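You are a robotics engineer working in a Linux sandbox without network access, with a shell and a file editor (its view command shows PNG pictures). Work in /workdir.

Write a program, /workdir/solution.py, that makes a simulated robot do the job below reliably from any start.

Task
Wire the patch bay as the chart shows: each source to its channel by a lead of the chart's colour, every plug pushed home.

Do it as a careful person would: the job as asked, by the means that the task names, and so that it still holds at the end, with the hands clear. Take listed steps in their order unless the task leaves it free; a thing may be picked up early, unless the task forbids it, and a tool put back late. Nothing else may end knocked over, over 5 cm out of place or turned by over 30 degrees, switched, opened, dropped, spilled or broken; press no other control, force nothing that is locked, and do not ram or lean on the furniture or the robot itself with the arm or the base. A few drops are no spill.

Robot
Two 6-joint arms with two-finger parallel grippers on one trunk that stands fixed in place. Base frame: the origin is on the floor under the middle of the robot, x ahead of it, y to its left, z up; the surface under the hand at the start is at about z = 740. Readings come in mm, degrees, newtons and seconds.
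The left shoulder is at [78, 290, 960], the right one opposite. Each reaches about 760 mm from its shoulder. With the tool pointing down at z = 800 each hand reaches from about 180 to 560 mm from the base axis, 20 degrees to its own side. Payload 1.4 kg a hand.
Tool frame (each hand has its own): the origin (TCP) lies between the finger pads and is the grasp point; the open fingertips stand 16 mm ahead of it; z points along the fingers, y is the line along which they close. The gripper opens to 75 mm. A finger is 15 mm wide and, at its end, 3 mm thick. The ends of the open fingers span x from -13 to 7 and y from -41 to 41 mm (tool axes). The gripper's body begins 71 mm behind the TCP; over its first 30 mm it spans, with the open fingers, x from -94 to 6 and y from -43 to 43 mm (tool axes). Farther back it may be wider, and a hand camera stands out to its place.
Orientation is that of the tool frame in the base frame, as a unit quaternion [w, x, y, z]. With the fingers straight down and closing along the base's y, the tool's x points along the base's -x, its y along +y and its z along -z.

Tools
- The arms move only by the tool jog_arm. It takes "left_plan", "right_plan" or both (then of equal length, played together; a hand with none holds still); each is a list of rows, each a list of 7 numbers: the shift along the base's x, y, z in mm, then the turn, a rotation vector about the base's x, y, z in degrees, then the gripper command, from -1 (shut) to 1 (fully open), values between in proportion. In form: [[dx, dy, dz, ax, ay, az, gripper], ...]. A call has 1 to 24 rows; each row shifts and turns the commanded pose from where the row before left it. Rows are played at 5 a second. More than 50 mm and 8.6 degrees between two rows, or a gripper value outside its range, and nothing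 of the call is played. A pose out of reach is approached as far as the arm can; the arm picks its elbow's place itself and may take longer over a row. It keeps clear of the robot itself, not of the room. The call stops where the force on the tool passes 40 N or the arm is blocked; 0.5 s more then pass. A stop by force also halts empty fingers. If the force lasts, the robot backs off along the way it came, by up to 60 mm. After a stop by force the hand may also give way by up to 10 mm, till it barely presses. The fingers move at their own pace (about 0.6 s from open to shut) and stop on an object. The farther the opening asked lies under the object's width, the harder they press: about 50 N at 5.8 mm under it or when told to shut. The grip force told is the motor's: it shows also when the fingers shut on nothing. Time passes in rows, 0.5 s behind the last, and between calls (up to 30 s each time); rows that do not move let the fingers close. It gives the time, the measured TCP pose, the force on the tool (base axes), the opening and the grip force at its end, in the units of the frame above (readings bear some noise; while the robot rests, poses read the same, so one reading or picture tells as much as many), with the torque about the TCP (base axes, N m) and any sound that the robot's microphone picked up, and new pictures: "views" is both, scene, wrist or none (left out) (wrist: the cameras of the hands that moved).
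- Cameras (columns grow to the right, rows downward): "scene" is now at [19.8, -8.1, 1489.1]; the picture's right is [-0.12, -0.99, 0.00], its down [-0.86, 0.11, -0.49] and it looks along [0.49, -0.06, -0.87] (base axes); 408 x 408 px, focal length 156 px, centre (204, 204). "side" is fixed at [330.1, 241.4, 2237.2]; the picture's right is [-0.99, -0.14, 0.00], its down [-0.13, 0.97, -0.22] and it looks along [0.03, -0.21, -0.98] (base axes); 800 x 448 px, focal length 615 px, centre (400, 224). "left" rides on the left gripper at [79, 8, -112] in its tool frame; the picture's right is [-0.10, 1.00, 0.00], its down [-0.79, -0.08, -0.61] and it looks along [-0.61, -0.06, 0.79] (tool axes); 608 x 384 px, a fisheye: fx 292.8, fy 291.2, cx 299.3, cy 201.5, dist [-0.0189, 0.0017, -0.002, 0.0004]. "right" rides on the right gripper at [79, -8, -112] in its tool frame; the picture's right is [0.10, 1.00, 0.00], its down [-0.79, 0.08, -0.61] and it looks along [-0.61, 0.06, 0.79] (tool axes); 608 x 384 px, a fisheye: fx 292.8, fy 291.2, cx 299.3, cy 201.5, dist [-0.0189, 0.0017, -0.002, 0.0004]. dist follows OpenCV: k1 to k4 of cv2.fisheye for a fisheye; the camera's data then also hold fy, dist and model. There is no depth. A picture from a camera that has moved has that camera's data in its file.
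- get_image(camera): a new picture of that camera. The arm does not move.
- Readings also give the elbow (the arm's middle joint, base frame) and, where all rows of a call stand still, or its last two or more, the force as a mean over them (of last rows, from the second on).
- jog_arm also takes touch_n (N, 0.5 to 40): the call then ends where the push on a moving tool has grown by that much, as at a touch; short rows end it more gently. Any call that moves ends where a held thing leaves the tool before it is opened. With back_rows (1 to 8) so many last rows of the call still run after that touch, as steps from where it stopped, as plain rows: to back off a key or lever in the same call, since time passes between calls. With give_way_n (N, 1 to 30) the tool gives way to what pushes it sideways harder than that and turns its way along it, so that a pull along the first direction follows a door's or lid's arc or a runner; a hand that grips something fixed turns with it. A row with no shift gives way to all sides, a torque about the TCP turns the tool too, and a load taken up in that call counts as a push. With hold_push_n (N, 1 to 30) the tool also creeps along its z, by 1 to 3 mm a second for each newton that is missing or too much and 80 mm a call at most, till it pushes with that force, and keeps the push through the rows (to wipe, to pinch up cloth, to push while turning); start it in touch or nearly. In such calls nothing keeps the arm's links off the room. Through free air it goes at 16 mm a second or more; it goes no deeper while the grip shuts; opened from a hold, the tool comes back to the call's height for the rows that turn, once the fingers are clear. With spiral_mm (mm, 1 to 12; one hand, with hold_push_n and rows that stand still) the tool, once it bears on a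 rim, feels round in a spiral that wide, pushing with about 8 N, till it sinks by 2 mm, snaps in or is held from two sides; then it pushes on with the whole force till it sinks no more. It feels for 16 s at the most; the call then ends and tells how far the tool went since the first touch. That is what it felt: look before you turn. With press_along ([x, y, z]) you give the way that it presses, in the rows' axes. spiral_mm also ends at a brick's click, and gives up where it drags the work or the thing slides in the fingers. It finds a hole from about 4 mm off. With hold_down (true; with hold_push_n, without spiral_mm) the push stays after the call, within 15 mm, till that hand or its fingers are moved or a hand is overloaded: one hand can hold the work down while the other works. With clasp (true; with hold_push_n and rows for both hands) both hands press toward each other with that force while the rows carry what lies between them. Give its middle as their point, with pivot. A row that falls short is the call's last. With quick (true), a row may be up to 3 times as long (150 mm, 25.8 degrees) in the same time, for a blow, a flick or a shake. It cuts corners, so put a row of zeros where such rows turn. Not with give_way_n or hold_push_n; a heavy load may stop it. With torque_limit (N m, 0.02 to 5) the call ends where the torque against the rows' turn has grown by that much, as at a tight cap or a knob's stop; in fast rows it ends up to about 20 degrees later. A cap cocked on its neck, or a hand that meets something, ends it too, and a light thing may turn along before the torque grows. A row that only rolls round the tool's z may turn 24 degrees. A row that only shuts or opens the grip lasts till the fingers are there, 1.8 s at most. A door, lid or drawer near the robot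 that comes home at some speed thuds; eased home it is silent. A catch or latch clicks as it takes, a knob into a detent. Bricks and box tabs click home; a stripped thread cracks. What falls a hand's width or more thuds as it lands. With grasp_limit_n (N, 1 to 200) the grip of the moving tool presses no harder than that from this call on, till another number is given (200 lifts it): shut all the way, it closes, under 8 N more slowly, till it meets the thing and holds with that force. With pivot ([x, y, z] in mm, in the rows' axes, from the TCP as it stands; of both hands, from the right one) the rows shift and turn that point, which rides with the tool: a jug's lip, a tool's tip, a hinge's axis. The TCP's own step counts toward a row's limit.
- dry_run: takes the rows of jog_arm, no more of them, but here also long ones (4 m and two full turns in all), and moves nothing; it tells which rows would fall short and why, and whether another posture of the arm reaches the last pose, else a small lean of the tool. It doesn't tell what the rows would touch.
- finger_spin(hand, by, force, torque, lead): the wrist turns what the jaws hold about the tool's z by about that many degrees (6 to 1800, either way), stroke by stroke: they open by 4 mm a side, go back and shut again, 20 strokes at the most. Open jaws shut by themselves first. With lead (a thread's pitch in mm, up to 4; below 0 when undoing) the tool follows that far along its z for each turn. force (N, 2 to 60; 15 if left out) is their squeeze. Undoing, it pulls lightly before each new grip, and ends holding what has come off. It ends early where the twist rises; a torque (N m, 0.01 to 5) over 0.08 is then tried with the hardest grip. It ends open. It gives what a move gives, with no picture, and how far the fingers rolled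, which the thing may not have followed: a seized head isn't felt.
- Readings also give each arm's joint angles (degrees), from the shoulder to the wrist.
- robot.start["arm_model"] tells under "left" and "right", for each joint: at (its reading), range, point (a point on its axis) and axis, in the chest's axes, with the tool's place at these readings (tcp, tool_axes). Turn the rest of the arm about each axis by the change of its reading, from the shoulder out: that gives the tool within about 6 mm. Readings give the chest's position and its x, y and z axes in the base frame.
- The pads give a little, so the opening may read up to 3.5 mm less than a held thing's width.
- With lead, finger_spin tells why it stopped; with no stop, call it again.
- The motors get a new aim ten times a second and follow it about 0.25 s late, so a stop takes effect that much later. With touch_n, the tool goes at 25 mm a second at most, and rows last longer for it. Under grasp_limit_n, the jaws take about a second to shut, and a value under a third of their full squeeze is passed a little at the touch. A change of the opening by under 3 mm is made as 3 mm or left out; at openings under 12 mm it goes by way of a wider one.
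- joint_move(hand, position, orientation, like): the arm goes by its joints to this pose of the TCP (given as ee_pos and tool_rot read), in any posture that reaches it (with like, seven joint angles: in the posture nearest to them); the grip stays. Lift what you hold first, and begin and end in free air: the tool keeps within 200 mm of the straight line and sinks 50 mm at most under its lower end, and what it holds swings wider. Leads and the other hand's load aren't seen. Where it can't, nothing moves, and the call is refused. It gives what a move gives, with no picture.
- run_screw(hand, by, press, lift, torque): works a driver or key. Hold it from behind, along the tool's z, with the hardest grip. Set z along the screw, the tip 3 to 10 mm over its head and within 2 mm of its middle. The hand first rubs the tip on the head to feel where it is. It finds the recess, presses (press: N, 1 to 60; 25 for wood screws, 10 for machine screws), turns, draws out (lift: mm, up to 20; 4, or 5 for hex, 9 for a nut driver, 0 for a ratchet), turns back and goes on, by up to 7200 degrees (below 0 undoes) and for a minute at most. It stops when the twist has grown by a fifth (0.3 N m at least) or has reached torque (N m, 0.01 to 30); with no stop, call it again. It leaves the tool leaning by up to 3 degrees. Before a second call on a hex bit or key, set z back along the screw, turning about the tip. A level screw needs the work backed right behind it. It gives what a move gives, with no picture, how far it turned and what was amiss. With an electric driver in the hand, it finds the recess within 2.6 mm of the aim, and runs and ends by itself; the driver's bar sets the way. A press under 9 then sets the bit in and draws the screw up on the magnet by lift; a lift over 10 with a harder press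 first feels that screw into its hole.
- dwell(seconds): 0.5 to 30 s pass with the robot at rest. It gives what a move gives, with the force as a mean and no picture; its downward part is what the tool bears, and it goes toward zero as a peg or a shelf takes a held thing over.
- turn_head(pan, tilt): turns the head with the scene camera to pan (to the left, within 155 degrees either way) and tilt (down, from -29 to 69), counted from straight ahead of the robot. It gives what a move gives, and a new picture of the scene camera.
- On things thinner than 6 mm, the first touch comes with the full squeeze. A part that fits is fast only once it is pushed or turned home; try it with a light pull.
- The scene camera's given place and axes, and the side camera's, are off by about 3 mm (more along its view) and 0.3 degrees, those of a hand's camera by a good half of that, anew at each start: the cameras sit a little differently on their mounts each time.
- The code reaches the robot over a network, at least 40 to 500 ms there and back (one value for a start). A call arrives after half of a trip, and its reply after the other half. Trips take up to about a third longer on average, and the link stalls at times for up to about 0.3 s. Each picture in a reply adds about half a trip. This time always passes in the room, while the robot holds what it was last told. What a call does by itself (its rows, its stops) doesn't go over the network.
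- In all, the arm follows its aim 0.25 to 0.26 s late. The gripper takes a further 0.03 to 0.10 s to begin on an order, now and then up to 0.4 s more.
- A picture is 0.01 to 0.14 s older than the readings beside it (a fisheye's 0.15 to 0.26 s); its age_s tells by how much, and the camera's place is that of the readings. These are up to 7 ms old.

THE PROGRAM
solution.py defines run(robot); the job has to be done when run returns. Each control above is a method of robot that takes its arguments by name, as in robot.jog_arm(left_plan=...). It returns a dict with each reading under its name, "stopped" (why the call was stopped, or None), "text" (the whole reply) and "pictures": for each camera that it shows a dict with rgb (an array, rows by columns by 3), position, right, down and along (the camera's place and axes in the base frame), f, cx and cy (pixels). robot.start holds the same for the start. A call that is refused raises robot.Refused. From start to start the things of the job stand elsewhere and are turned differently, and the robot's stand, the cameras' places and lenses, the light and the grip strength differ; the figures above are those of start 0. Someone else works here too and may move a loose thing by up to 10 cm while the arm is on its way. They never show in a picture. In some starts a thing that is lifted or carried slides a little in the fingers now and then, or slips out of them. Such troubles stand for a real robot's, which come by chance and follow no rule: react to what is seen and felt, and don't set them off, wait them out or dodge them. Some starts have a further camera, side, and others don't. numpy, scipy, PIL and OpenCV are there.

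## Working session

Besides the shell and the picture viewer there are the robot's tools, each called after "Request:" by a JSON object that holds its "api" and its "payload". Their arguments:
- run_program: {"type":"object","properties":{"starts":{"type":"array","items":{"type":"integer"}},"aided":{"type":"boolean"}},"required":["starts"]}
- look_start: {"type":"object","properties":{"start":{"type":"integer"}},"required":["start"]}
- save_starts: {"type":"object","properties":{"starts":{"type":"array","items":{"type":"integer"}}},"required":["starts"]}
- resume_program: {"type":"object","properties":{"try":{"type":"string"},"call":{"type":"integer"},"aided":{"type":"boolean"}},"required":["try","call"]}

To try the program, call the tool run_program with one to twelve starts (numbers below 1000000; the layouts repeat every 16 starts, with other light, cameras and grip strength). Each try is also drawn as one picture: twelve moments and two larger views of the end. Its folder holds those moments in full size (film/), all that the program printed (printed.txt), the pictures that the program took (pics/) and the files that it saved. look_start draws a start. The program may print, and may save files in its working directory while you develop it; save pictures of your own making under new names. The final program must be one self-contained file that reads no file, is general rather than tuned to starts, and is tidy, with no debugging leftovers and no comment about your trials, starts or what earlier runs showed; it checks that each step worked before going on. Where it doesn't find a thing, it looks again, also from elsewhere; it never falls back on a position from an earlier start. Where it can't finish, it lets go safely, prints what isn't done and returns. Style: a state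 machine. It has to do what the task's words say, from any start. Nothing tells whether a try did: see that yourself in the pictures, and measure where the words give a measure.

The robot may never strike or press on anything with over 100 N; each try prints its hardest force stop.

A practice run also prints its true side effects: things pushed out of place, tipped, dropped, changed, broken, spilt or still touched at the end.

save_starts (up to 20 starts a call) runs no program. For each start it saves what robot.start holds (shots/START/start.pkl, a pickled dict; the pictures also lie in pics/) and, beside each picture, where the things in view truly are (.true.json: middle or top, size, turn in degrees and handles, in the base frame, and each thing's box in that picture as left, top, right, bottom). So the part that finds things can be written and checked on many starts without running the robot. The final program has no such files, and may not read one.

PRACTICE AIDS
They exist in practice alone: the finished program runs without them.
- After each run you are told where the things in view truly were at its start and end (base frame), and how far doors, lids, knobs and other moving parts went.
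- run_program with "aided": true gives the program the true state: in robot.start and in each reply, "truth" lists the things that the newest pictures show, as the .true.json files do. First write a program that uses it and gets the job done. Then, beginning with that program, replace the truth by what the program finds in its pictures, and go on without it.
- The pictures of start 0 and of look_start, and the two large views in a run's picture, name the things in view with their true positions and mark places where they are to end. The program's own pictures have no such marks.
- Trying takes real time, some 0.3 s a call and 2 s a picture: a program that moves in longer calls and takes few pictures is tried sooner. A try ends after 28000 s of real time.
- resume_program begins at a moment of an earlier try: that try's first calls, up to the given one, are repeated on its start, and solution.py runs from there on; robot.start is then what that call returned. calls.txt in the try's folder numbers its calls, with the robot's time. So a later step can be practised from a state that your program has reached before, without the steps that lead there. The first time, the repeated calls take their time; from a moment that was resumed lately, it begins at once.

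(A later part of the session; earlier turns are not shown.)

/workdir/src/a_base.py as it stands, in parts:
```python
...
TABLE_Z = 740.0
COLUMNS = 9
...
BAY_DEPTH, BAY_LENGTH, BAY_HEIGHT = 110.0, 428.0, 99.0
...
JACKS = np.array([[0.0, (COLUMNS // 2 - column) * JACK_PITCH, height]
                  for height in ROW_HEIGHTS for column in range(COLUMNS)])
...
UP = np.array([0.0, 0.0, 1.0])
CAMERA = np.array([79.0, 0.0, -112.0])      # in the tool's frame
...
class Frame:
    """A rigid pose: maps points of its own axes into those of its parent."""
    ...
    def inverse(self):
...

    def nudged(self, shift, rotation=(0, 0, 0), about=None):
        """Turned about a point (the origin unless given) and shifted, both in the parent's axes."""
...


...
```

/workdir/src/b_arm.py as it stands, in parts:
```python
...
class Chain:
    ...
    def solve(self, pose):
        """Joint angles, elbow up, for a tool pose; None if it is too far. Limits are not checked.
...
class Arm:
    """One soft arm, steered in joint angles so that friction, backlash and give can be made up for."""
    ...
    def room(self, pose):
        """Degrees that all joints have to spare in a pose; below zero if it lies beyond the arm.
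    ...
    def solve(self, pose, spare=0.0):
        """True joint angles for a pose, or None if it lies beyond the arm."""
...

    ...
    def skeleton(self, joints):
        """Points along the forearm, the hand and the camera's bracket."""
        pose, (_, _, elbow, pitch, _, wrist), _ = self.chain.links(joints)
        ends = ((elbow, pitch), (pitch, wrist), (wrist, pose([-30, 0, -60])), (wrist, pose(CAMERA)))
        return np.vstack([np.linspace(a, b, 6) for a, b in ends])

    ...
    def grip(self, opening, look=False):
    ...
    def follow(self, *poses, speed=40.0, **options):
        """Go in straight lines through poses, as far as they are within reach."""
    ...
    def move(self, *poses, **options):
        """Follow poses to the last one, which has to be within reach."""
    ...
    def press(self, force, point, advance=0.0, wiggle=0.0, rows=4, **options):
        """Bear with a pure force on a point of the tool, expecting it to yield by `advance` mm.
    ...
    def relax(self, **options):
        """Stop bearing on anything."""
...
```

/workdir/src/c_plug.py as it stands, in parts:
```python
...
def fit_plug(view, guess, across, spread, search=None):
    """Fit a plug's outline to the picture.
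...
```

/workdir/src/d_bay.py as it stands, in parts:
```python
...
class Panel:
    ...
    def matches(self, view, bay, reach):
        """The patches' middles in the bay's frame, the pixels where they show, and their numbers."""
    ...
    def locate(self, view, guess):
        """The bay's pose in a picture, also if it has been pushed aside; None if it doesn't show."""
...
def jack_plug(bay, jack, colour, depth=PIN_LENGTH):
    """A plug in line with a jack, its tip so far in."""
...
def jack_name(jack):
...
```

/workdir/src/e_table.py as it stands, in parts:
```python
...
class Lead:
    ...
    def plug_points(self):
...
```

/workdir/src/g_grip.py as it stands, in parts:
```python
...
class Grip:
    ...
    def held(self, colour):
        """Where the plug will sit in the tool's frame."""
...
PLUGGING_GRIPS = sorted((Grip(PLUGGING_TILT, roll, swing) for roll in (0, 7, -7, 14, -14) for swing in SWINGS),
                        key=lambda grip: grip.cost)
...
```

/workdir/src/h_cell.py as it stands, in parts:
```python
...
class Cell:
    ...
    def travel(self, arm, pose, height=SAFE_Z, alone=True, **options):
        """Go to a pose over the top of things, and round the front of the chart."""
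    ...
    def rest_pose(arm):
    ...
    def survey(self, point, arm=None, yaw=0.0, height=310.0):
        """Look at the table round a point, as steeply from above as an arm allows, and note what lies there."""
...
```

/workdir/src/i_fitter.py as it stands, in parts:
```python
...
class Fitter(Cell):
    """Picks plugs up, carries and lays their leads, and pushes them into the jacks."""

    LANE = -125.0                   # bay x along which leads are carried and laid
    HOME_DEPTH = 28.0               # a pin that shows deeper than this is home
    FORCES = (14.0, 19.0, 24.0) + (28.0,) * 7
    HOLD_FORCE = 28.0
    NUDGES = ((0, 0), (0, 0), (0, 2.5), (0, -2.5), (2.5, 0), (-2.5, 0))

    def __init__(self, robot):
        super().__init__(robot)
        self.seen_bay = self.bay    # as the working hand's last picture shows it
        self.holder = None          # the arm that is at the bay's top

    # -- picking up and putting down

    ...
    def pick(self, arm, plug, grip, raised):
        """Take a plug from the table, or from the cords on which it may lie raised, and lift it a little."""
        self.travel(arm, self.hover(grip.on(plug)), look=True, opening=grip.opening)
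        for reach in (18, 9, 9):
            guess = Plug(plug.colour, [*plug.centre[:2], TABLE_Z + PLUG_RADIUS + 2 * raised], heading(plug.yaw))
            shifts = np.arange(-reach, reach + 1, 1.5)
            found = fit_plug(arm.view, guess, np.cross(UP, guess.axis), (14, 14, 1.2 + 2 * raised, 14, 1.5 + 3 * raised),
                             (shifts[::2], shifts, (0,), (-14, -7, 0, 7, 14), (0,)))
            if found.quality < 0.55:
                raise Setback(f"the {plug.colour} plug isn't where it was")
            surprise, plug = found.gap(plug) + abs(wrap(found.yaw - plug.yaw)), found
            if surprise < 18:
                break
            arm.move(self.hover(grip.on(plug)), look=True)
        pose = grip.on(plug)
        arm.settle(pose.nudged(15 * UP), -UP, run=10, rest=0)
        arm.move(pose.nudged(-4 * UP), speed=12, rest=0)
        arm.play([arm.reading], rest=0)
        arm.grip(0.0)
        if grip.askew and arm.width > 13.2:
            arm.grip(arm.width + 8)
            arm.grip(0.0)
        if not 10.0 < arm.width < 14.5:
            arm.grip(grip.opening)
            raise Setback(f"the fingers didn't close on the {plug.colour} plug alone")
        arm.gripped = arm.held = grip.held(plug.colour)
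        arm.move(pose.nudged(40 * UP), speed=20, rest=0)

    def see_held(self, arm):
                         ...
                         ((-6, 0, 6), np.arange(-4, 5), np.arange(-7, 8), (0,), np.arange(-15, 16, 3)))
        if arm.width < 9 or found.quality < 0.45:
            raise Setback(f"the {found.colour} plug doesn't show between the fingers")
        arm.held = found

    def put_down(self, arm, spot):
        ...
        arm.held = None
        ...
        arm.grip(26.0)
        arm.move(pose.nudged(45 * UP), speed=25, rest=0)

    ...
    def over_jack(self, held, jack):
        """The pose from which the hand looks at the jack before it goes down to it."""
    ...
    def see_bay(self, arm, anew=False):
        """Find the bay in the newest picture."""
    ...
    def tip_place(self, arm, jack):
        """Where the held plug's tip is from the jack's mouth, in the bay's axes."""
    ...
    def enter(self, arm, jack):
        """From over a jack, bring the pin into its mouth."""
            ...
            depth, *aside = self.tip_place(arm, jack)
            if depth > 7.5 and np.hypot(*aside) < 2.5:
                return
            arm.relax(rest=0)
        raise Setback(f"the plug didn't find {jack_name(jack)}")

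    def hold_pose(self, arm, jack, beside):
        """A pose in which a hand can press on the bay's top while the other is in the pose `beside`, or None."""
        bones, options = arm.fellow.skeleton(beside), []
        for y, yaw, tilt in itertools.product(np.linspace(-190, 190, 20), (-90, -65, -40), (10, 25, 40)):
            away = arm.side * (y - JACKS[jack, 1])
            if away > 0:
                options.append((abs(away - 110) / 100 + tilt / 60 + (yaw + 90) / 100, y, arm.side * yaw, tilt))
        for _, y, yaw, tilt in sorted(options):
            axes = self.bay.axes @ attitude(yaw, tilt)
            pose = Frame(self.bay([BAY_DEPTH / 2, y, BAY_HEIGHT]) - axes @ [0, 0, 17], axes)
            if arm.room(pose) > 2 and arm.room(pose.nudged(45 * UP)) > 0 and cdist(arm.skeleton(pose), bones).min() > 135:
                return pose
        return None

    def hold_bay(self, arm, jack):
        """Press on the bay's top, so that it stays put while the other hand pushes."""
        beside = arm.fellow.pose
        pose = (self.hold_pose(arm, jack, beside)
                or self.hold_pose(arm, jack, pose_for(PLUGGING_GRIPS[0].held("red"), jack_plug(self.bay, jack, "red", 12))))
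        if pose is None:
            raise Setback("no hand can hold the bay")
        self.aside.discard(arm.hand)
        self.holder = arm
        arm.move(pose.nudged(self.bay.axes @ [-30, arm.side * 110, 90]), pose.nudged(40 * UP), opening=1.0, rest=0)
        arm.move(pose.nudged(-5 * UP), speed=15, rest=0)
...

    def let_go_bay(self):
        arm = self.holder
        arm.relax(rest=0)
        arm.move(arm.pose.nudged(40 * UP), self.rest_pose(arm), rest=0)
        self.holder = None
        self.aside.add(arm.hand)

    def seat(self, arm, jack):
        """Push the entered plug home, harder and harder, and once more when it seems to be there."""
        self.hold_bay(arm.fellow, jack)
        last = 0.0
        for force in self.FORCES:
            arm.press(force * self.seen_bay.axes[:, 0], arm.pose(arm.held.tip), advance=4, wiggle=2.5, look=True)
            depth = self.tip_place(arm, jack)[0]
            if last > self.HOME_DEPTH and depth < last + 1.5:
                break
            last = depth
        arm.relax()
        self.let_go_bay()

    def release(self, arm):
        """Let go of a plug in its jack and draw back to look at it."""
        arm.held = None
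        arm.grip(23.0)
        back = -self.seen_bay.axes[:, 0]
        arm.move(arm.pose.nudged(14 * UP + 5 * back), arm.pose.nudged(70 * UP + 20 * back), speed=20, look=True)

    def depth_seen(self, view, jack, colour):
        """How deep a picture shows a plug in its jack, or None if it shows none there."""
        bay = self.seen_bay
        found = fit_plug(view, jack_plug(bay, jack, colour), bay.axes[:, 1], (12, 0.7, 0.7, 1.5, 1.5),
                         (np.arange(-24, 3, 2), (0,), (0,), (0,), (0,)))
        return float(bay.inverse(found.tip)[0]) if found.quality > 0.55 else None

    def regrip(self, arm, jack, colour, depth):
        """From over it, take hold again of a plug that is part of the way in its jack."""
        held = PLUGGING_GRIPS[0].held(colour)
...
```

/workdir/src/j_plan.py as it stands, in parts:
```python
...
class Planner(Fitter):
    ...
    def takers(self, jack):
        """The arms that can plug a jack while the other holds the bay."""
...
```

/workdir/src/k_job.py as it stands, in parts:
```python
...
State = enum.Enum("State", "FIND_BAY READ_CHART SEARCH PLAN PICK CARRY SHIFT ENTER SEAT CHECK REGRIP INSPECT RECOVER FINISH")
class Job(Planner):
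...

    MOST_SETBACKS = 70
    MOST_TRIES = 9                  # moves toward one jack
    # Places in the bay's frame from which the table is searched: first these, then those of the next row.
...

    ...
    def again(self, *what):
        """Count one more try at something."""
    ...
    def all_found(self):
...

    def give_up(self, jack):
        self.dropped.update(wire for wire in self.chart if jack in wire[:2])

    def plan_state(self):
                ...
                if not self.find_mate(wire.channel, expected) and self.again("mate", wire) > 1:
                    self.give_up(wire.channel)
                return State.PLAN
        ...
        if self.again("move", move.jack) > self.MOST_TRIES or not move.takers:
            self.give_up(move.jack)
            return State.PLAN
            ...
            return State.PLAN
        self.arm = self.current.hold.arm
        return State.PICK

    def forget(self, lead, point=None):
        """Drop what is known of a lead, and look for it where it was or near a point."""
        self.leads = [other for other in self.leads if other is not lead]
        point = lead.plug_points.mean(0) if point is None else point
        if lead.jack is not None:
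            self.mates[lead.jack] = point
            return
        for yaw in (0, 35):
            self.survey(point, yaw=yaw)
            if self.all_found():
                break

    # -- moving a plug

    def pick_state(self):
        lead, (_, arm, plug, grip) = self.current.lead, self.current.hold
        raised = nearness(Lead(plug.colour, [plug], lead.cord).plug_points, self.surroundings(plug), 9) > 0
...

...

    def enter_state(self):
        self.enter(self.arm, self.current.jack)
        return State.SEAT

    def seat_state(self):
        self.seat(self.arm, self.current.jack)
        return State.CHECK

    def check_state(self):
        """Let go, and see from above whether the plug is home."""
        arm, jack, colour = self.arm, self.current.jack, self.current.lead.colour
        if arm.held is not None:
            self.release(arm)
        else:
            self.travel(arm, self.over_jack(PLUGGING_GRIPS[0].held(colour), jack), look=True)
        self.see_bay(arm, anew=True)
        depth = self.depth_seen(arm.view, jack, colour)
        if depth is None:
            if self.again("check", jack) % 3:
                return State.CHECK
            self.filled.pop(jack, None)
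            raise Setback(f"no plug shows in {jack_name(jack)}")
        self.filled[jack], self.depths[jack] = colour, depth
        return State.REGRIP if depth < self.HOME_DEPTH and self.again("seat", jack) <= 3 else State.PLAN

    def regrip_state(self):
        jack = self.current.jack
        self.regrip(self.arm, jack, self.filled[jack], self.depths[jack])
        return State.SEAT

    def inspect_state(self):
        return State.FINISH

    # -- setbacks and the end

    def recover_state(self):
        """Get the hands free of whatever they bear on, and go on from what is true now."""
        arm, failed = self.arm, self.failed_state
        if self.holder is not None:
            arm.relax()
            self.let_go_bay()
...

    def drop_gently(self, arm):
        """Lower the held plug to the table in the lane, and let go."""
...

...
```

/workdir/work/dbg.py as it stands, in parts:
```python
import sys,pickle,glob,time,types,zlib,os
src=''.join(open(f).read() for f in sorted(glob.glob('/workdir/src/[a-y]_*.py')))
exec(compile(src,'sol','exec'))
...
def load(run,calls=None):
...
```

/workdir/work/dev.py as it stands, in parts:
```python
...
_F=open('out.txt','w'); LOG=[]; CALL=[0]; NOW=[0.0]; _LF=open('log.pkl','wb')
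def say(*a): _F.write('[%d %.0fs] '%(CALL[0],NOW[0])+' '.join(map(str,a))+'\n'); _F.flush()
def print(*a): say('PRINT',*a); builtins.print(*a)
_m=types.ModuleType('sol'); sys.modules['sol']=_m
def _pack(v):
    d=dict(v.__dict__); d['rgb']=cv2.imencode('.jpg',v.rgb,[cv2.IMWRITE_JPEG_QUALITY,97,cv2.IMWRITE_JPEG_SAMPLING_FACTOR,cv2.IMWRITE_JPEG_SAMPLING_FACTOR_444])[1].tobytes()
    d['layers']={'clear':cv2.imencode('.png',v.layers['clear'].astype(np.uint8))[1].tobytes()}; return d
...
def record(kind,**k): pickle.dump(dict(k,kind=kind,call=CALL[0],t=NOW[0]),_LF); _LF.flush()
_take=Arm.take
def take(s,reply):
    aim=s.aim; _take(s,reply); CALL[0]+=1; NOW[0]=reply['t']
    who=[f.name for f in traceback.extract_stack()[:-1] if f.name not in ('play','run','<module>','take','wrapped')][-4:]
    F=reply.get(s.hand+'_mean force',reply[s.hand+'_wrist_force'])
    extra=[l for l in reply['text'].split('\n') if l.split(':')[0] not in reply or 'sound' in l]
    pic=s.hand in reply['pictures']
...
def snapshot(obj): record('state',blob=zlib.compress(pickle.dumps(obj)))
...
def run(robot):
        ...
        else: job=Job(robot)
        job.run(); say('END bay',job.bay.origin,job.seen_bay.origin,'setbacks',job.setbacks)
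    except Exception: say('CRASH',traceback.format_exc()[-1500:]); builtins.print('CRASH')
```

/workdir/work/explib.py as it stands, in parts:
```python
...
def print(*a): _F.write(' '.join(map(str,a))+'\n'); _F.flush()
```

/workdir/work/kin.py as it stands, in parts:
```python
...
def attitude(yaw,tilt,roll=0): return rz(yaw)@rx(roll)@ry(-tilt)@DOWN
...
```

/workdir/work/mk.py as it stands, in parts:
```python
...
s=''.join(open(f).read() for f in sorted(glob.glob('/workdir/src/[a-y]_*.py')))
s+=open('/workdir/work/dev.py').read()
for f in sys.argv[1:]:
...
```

```bash
cd /workdir && python3 - <<'E'
def sub(f,a,b,n=1):
    s=open(f).read(); assert s.count(a)>=1,(f,a); open(f,'w').write(s.replace(a,b,n))
def between(f,a,b,new):
    s=open(f).read(); i=s.index(a); j=s.index(b,i) if b else len(s); open(f,'w').write(s[:i]+new+s[j:])
sub('src/b_arm.py','''        ends = ((elbow, pitch), (pitch, wrist), (wrist, pose([-30, 0, -60])), (wrist, pose(CAMERA)))
''','''        palm = pose([-30, 0, -60])
        ends = ((elbow, pitch), (pitch, wrist), (wrist, palm), (palm, pose.origin), (wrist, pose(CAMERA)))
''')
f='src/i_fitter.py'
sub(f,'FORCES = (14.0, 19.0, 24.0) + (28.0,) * 7','FORCES = (15.0, 21.0, 24.0, 24.0) + (28.0,) * 5')
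sub(f,"if arm.width < 9 or found.quality < 0.45:","if arm.width < 9 or found.quality < 0.38:")
sub(f,"        arm.move(pose.nudged(40 * UP), speed=20, rest=0)","        arm.follow(pose.nudged(40 * UP), speed=20, rest=0)")
sub(f,"        arm.move(pose.nudged(45 * UP), speed=25, rest=0)","        arm.follow(pose.nudged(45 * UP), speed=25, rest=0)")
between(f,'    def hold_pose(','    def hold_bay(','''    def hold_pose(self, arm, jack, beside):
        """A pose in which a hand can press on the bay's top while the other pushes from the pose `beside`, or None.

        The robot keeps its arms' aims apart, so these must be clear of each other as well as the arms.
        """
        pusher, options = arm.fellow, []
        joints = pusher.chain.solve(beside)
        give = pusher.give(joints, 26 * self.bay.axes[:, 0])
        bones, aimed = pusher.skeleton(joints), np.vstack([pusher.skeleton(joints + share * give) for share in (0.3, 0.65, 1)])
        for y, yaw, tilt in itertools.product(np.linspace(-190, 190, 20), (-90, -65, -40), (10, 25, 40)):
            away = arm.side * (y - JACKS[jack, 1])
            if away > 0:
                options.append((abs(away - 110) / 100 + tilt / 60 + (yaw + 90) / 100, y, arm.side * yaw, tilt))
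        for _, y, yaw, tilt in sorted(options):
            axes = self.bay.axes @ attitude(yaw, tilt)
            pose = Frame(self.bay([BAY_DEPTH / 2, y, BAY_HEIGHT]) - axes @ [0, 0, 17], axes)
            if arm.room(pose) > 2 and arm.room(pose.nudged(45 * UP)) > 0:
                joints = arm.chain.solve(pose)
                pressing = joints + arm.give(joints, -self.HOLD_FORCE * UP)
                if cdist(arm.skeleton(joints), bones).min() > 112 and cdist(arm.skeleton(pressing), aimed).min() > 92:
                    return pose
        return None

''')
between(f,'    def let_go_bay(','    def regrip(','''    def let_go_bay(self):
        arm, self.holder = self.holder, None
        arm.relax(rest=0)
        arm.move(arm.pose.nudged(40 * UP), self.rest_pose(arm), rest=0)
        self.aside.add(arm.hand)

    def seat(self, arm, jack):
        """Push the entered plug home, harder and harder, and once more when it seems to be there."""
        self.hold_bay(arm.fellow, jack)
        last = 0.0
        for force in self.FORCES:
            arm.press(force * self.seen_bay.axes[:, 0], arm.pose(arm.held.tip), advance=4, wiggle=2.5, look=True)
            self.depths[jack] = depth = self.tip_place(arm, jack)[0]
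            if last > self.HOME_DEPTH and depth < last + 1.5:
                break
            last = depth
        arm.relax()
        self.let_go_bay()

    def release(self, arm):
        """Let go of a plug in its jack and draw back to look at it."""
        arm.held = None
        arm.grip(23.0)
        back = -self.seen_bay.axes[:, 0]
        arm.follow(arm.pose.nudged(14 * UP + 5 * back), arm.pose.nudged(70 * UP + 20 * back), speed=20, look=True)

    def depth_seen(self, view, jack, colour):
        """How deep a picture shows a plug in its jack: zero if the jack is empty, None if it doesn't show."""
        bay = self.seen_bay
        if jack in self.panel.matches(view, bay, 2)[2]:
            return 0.0
        found = fit_plug(view, jack_plug(bay, jack, colour), bay.axes[:, 1], (12, 0.7, 0.7, 1.5, 1.5),
                         (np.arange(-24, 3, 2), (0,), (0,), (0,), (0,)))
        return float(bay.inverse(found.tip)[0]) if found.quality > 0.55 else None

''')
sub(f,"        self.holder = None          # the arm that is at the bay's top\n","        self.holder = None          # the arm that is at the bay's top\n        self.depths = {}            # how deep each plug was last seen in its jack\n")
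sub(f,"            if depth > 7.5 and np.hypot(*aside) < 2.5:\n","            if depth > 7.5 and np.hypot(*aside) < 2.5:\n                self.depths[jack] = depth\n")
E
cat > work/t43.py <<'E'
exec(open('/workdir/work/dbg.py').read())
# emptiness test and depth of all jacks in every picture after a release
for run in ('016_start0','016_start3'):
  recs=list(load(run)); states=[(r['call'],r['blob']) for r in recs if r['kind']=='state']
  for r in recs:
    if r['kind']=='call' and r['view'] is not None and ('release' in r['who'] or 'check_state' in r['who'] or 'lay' in r['who'] or 'bring' in r['who']):
        job=pickle.loads(zlib.decompress([b for c,b in states if c>=r['call']][0])); 
        v=r['view']; bay=job.panel.locate(v,job.bay); 
        if bay is None: print(r['call'],'no bay'); continue
        job.seen_bay=bay; col={j:w.colour for w in job.chart for j in w[:2]}
        print(run,r['call'],r['who'][-2],sorted(job.filled),' '.join('%d:%s'%(j,'-' if d is None else '%.1f'%d if d else 'o') for j in range(18) for d in [job.depth_seen(v,j,col[j])]))
E
python3 work/t43.py
```

```text
016_start0 35 lay [] 0:o 1:o 2:o 3:o 4:o 5:o 6:o 7:- 8:o 9:o 10:o 11:o 12:o 13:o 14:o 15:o 16:o 17:o
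016_start0 54 release [] 0:o 1:o 2:o 3:o 4:o 5:o 6:o 7:- 8:o 9:o 10:o 11:o 12:o 13:o 14:o 15:o 16:30.9 17:o
016_start0 55 travel [16] 0:o 1:o 2:o 3:o 4:o 5:o 6:o 7:o 8:o 9:o 10:o 11:o 12:o 13:o 14:o 15:o 16:30.6 17:o
016_start0 67 lay [16] 0:o 1:o 2:o 3:o 4:o 5:- 6:o 7:o 8:o 9:o 10:o 11:o 12:o 13:o 14:o 15:o 16:31.1 17:o
016_start0 207 lay [16] 0:o 1:o 2:o 3:o 4:o 5:o 6:o 7:o 8:o 9:o 10:o 11:o 12:o 13:o 14:o 15:o 16:30.8 17:o
016_start0 349 lay [16] 0:o 1:o 2:o 3:o 4:o 5:o 6:o 7:o 8:o 9:o 10:o 11:o 12:o 13:o 14:o 15:o 16:30.3 17:o
016_start0 407 release [16] 0:o 1:o 2:o 3:o 4:o 5:o 6:o 7:- 8:- 9:31.8 10:o 11:o 12:o 13:o 14:o 15:o 16:- 17:-
016_start0 408 travel [9, 16] 0:o 1:o 2:o 3:o 4:o 5:o 6:o 7:o 8:o 9:31.3 10:o 11:o 12:o 13:o 14:o 15:o 16:30.3 17:o
016_start0 419 lay [9, 16] 0:o 1:o 2:o 3:o 4:o 5:o 6:o 7:o 8:o 9:30.5 10:o 11:o 12:o 13:o 14:o 15:o 16:30.6 17:o
016_start0 485 release [9, 10, 16] 0:- 1:- 2:o 3:o 4:o 5:o 6:o 7:o 8:- 9:31.7 10:30.4 11:o 12:o 13:o 14:o 15:o 16:- 17:-
016_start0 497 bring [9, 10, 16] 0:- 1:o 2:o 3:o 4:o 5:o 6:o 7:o 8:o 9:30.4 10:30.7 11:o 12:o 13:o 14:o 15:o 16:30.4 17:o
016_start0 527 release [9, 10, 16] 0:31.0 1:o 2:o 3:o 4:o 5:o 6:o 7:- 8:- 9:- 10:30.8 11:o 12:o 13:o 14:o 15:o 16:- 17:-
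016_start0 528 travel [0, 9, 10, 16] 0:31.5 1:o 2:o 3:o 4:o 5:o 6:o 7:o 8:o 9:30.5 10:31.0 11:o 12:o 13:o 14:o 15:o 16:30.4 17:o
016_start0 537 lay [0, 9, 10, 16] 0:29.9 1:o 2:o 3:o 4:o 5:- 6:o 7:o 8:o 9:30.0 10:29.7 11:o 12:o 13:o 14:o 15:o 16:31.0 17:o
016_start0 677 lay [0, 9, 10, 16] 0:29.4 1:o 2:o 3:o 4:o 5:- 6:o 7:o 8:o 9:29.8 10:29.6 11:o 12:o 13:o 14:- 15:o 16:30.9 17:o
016_start0 742 release [0, 9, 10, 14, 16] 0:30.1 1:o 2:o 3:o 4:- 5:- 6:- 7:o 8:o 9:29.7 10:29.8 11:o 12:o 13:o 14:30.5 15:o 16:30.6 17:o
016_start0 751 bring [0, 9, 10, 14, 16] 0:29.8 1:o 2:o 3:- 4:o 5:- 6:o 7:o 8:o 9:29.4 10:29.7 11:o 12:o 13:o 14:29.7 15:- 16:30.9 17:o
016_start0 817 release [0, 9, 10, 14, 16] 0:- 1:o 2:o 3:o 4:o 5:30.4 6:o 7:o 8:o 9:- 10:29.7 11:o 12:o 13:o 14:- 15:o 16:- 17:o
016_start0 818 travel [0, 5, 9, 10, 14, 16] 0:29.4 1:o 2:o 3:o 4:o 5:30.1 6:o 7:o 8:o 9:29.6 10:29.5 11:o 12:o 13:o 14:30.9 15:o 16:31.0 17:o
016_start0 837 lay [0, 5, 9, 10, 14, 16] 0:30.3 1:o 2:o 3:o 4:o 5:31.7 6:- 7:o 8:o 9:30.1 10:29.7 11:o 12:o 13:- 14:30.7 15:o 16:31.2 17:o
016_start0 975 lay [0, 5, 9, 10, 14, 16] 0:30.4 1:o 2:o 3:o 4:o 5:31.3 6:o 7:o 8:o 9:30.1 10:29.7 11:o 12:- 13:o 14:30.4 15:o 16:30.8 17:o
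016_start3 33 lay [] 0:o 1:o 2:- 3:o 4:o 5:o 6:o 7:o 8:o 9:o 10:o 11:- 12:o 13:o 14:o 15:o 16:o 17:o
016_start3 52 release [11] 0:o 1:o 2:- 3:o 4:o 5:o 6:o 7:o 8:o 9:o 10:o 11:31.0 12:o 13:o 14:o 15:o 16:o 17:o
016_start3 65 lay [11] 0:o 1:o 2:o 3:o 4:- 5:o 6:o 7:o 8:o 9:o 10:o 11:30.4 12:o 13:- 14:o 15:o 16:o 17:o
016_start3 84 release [11, 13] 0:o 1:o 2:o 3:o 4:- 5:o 6:o 7:o 8:o 9:o 10:o 11:30.5 12:o 13:29.8 14:o 15:o 16:o 17:o
016_start3 92 bring [11, 13] 0:o 1:o 2:o 3:o 4:- 5:o 6:o 7:o 8:o 9:o 10:o 11:30.6 12:o 13:31.5 14:o 15:o 16:o 17:o
016_start3 110 release [4, 11, 13] 0:o 1:o 2:o 3:o 4:30.6 5:- 6:o 7:o 8:o 9:o 10:o 11:30.6 12:o 13:28.6 14:o 15:o 16:o 17:o
016_start3 120 lay [4, 11, 13] 0:o 1:o 2:o 3:o 4:30.9 5:- 6:o 7:o 8:o 9:- 10:o 11:31.1 12:o 13:30.3 14:- 15:- 16:o 17:o
```

```bash
cd /workdir && cat > work/ed.py <<'E'
def sub(f,a,b,n=1):
    s=open(f).read(); assert s.count(a)>=1,(f,a); open(f,'w').write(s.replace(a,b,n))
def between(f,a,b,new):
    s=open(f).read(); i=s.index(a); j=s.index(b,i) if b else len(s); open(f,'w').write(s[:i]+new+s[j:])
A,B,C,D,E_,F,G,H,I,J,K=['/workdir/src/'+n+'.py' for n in 'a_base b_arm c_plug d_bay e_table f_chart g_grip h_cell i_fitter j_plan k_job'.split()]
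E
python3 - <<'E'
exec(open('/workdir/work/ed.py').read())
sub(K,"        self.depths = {}            # how deep each plug was last seen in its jack\n","        self.jack = None            # the jack that is being worked on\n")
sub(K,'''    def give_up(self, jack):
        self.dropped.update(wire for wire in self.chart if jack in wire[:2])
''','''    def wire_of(self, jack):
        return next(wire for wire in self.chart if jack in wire[:2])
''')
sub(K,"self.give_up(wire.channel)","self.dropped.add(wire)")
sub(K,"self.give_up(move.jack)","self.dropped.add(self.wire_of(move.jack))")
sub(K,"        self.arm = self.current.hold.arm\n","        self.arm, self.jack = self.current.hold.arm, move.jack\n")
between(K,'    def forget(self','    # -- moving a plug','''    def forget(self, lead, point=None):
        """Drop what is known of a lead, and look for it where it was or near a point."""
        self.leads = [other for other in self.leads if other is not lead]
        self.look_for(lead.jack, lead.plug_points.mean(0) if point is None else point)

    def look_for(self, channel, point):
        """Look near a point for a loose lead, or note to look there for the free plug of the lead in a channel."""
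        if channel in self.filled:
            self.mates[channel] = point
            return
        for yaw in (0, 35):
            self.survey(point, yaw=yaw)
            if self.all_found():
                break

''')
between(K,'    def enter_state(self)','    def drop_gently(','''    def enter_state(self):
        self.enter(self.arm, self.jack)
        return State.SEAT

    def seat_state(self):
        self.seat(self.arm, self.jack)
        return State.CHECK

    def view_jack(self, arm, jack, aside=0.0):
        """Look at a jack from over it, or from so far to one side."""
        pose = self.over_jack(PLUGGING_GRIPS[0].held("red"), jack)
        further = pose.nudged(self.bay.axes @ [-10, aside, 15])
        self.travel(arm, further if arm.room(further) > 0 else pose, look=True, opening=23.0)
        self.see_bay(arm, anew=True)

    def check_state(self):
        """Let go, and see from above whether the plug is home; if it stays hidden, go by what the hand saw."""
        arm, jack, wire = self.arm, self.jack, self.wire_of(self.jack)
        depth = None
        if arm.held is not None:
            self.release(arm)
            self.see_bay(arm, anew=True)
            depth = self.depth_seen(arm.view, jack, wire.colour)
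        for aside in (0, -45, 45):
            if not depth:
                self.view_jack(arm, jack, aside)
                depth = self.depth_seen(arm.view, jack, wire.colour)
                if depth == 0:
                    self.filled.pop(jack, None)
                    print(f"CHECK: {jack_name(jack)} is empty")
                    self.look_for(wire.channel, self.bay([-80, JACKS[jack, 1], 0]))
                    return State.PLAN
        self.filled[jack], self.depths[jack] = wire.colour, depth or self.depths[jack]
        barred = jack - COLUMNS in self.filled
        if self.depths[jack] < self.HOME_DEPTH and not barred and self.again("seat", jack) <= 3:
            return State.REGRIP
        return State.PLAN

    def regrip_state(self):
        self.regrip(self.arm, self.jack, self.filled[self.jack], self.depths[self.jack])
        return State.SEAT

    def inspect_state(self):
        """Look at all the plugs once more, and go back to any that doesn't seem to be home."""
        if self.again("inspect") > 4:
            return State.FINISH
        readings = collections.defaultdict(list)
        for column in range(0, COLUMNS, 2):
            for arm in self.takers(column)[:1]:
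                self.view_jack(arm, column)
                for jack, colour in self.filled.items():
                    depth = self.depth_seen(arm.view, jack, colour) if abs(jack % COLUMNS - column) <= 3 else None
                    if depth is not None:
                        readings[jack].append(depth)
        for jack, depths in readings.items():
            if len(depths) > 1 and sorted(depths)[len(depths) // 2] < self.HOME_DEPTH and self.takers(jack):
                self.depths[jack] = float(np.median(depths))
                if self.again("revisit", jack) <= 2:
                    self.arm, self.jack = self.takers(jack)[0], jack
                    return State.CHECK
        return State.FINISH

    # -- setbacks and the end

    def recover_state(self):
        """Get the hands free of whatever they bear on, and go on from what is true now."""
        arm, failed = self.arm, self.failed_state
        if failed not in self.HANDLING:
            return failed
        arm.relax()
        if self.holder is not None:
            self.let_go_bay()
        if failed in (State.SEAT, State.CHECK, State.REGRIP):
            self.release(arm)
            return State.CHECK
        move, holding = self.current, arm.held is not None and arm.width > 9
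        self.failures.append(move.hold)
        if holding and failed is State.ENTER:
            back = -self.bay.axes[:, 0]
            arm.follow(arm.pose.nudged(25 * back), arm.pose.nudged(30 * back + 50 * UP), speed=15)
            if self.again("enter", move.jack) % 2:
                arm.move(self.over_jack(arm.held, move.jack), look=True)
                return State.ENTER
        if holding and failed is not State.SHIFT:
            return State.SHIFT
        if holding and self.again("drop", self.counts["move", move.jack], move.jack) <= 2:
            self.drop_gently(arm)
        where = arm.pose(move.hold.grip.held("red").boot) * [1, 1, 0] + TABLE_Z * UP
        arm.held = None
        arm.grip(max(arm.opening, 26.0))
        arm.follow(arm.pose.nudged(max(TABLE_Z + 120 - arm.pose.origin[2], 0) * UP), speed=20, rest=0)
        self.forget(move.lead, None if failed is State.PICK else where)
        return State.PLAN

''')
sub(K,"    MOST_SETBACKS = 70\n","    HANDLING = (State.PICK, State.CARRY, State.SHIFT, State.ENTER, State.SEAT, State.CHECK, State.REGRIP)\n    MOST_SETBACKS = 70\n")
sub('/workdir/work/dev.py','''_take=Arm.take
def take(s,reply):
    aim=s.aim; _take(s,reply); CALL[0]+=1; NOW[0]=reply['t']
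    who=[f.name for f in traceback.extract_stack()[:-1] if f.name not in ('play','run','<module>','take','wrapped')][-4:]
''','''_take=Arm.take; _send=Arm.send; SENDER=[None]
def send(s,*a): SENDER[0]=s; return _send(s,*a)
Arm.send=send
def take(s,reply):
    aim=s.aim; _take(s,reply)
    if s is not SENDER[0]: return
    CALL[0]+=1; NOW[0]=reply['t']
    who=[f.name for f in traceback.extract_stack()[:-1] if f.name not in ('play','run','<module>','take','wrapped','send','_run_code','_run_module_as_main')][-4:]
''')
sub('/workdir/work/dev.py',"if l.split(':')[0] not in reply or 'sound' in l]","if l.split(':')[0] not in reply or 'sound' in l or 'reach' in l]")
sub('/workdir/work/dev.py',"def print(*a): say('PRINT',*a); builtins.print(*a)","""_NP=[0]
def print(*a):
    say('PRINT',*a); _NP[0]+=1
    if _NP[0]<6 or str(a[0]).startswith(('Not done','The bay')): builtins.print(CALL[0],str(a[0])[:200])""")
sub('/workdir/work/dev.py',"def say(*a): _F.write('[%d %.0fs] '%(CALL[0],NOW[0])","_T0=time.time()\ndef say(*a): _F.write('[%d %.0fs] '%(CALL[0],NOW[0])")
sub('/workdir/work/dev.py',"'setbacks',job.setbacks)","'setbacks',job.setbacks,'real',time.time()-_T0,'cpu',time.process_time(),time.ctime(_T0)); snapshot(job)")
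E
sed -n '/def plan_state/,/def forget/p' src/k_job.py
```

```text
    def plan_state(self):
        for wire in self.wires_left:
            if wire.channel in self.filled and not any(lead.jack == wire.channel for lead in self.leads):
                expected = self.mates.get(wire.channel, self.bay([self.LANE, JACKS[wire.channel, 1], 0]))
                if not self.find_mate(wire.channel, expected) and self.again("mate", wire) > 1:
                    self.dropped.add(wire)
                return State.PLAN
        move = self.next_move()
        if move is None:
            return State.INSPECT
        if self.again("move", move.jack) > self.MOST_TRIES or not move.takers:
            self.dropped.add(self.wire_of(move.jack))
            return State.PLAN
        if not move.lead.plugs:
            self.again("move", move.jack)
            return State.SEARCH
        self.shifting, self.failed_state = move.hold is None, None
        self.current = move._replace(hold=self.hold_for_shift(move.lead, move.takers)) if self.shifting else move
        if np.isinf(self.current.hold.cost):
            self.forget(move.lead)
            return State.PLAN
        self.arm, self.jack = self.current.hold.arm, move.jack
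        return State.PICK

    def forget(self, lead, point=None):
```

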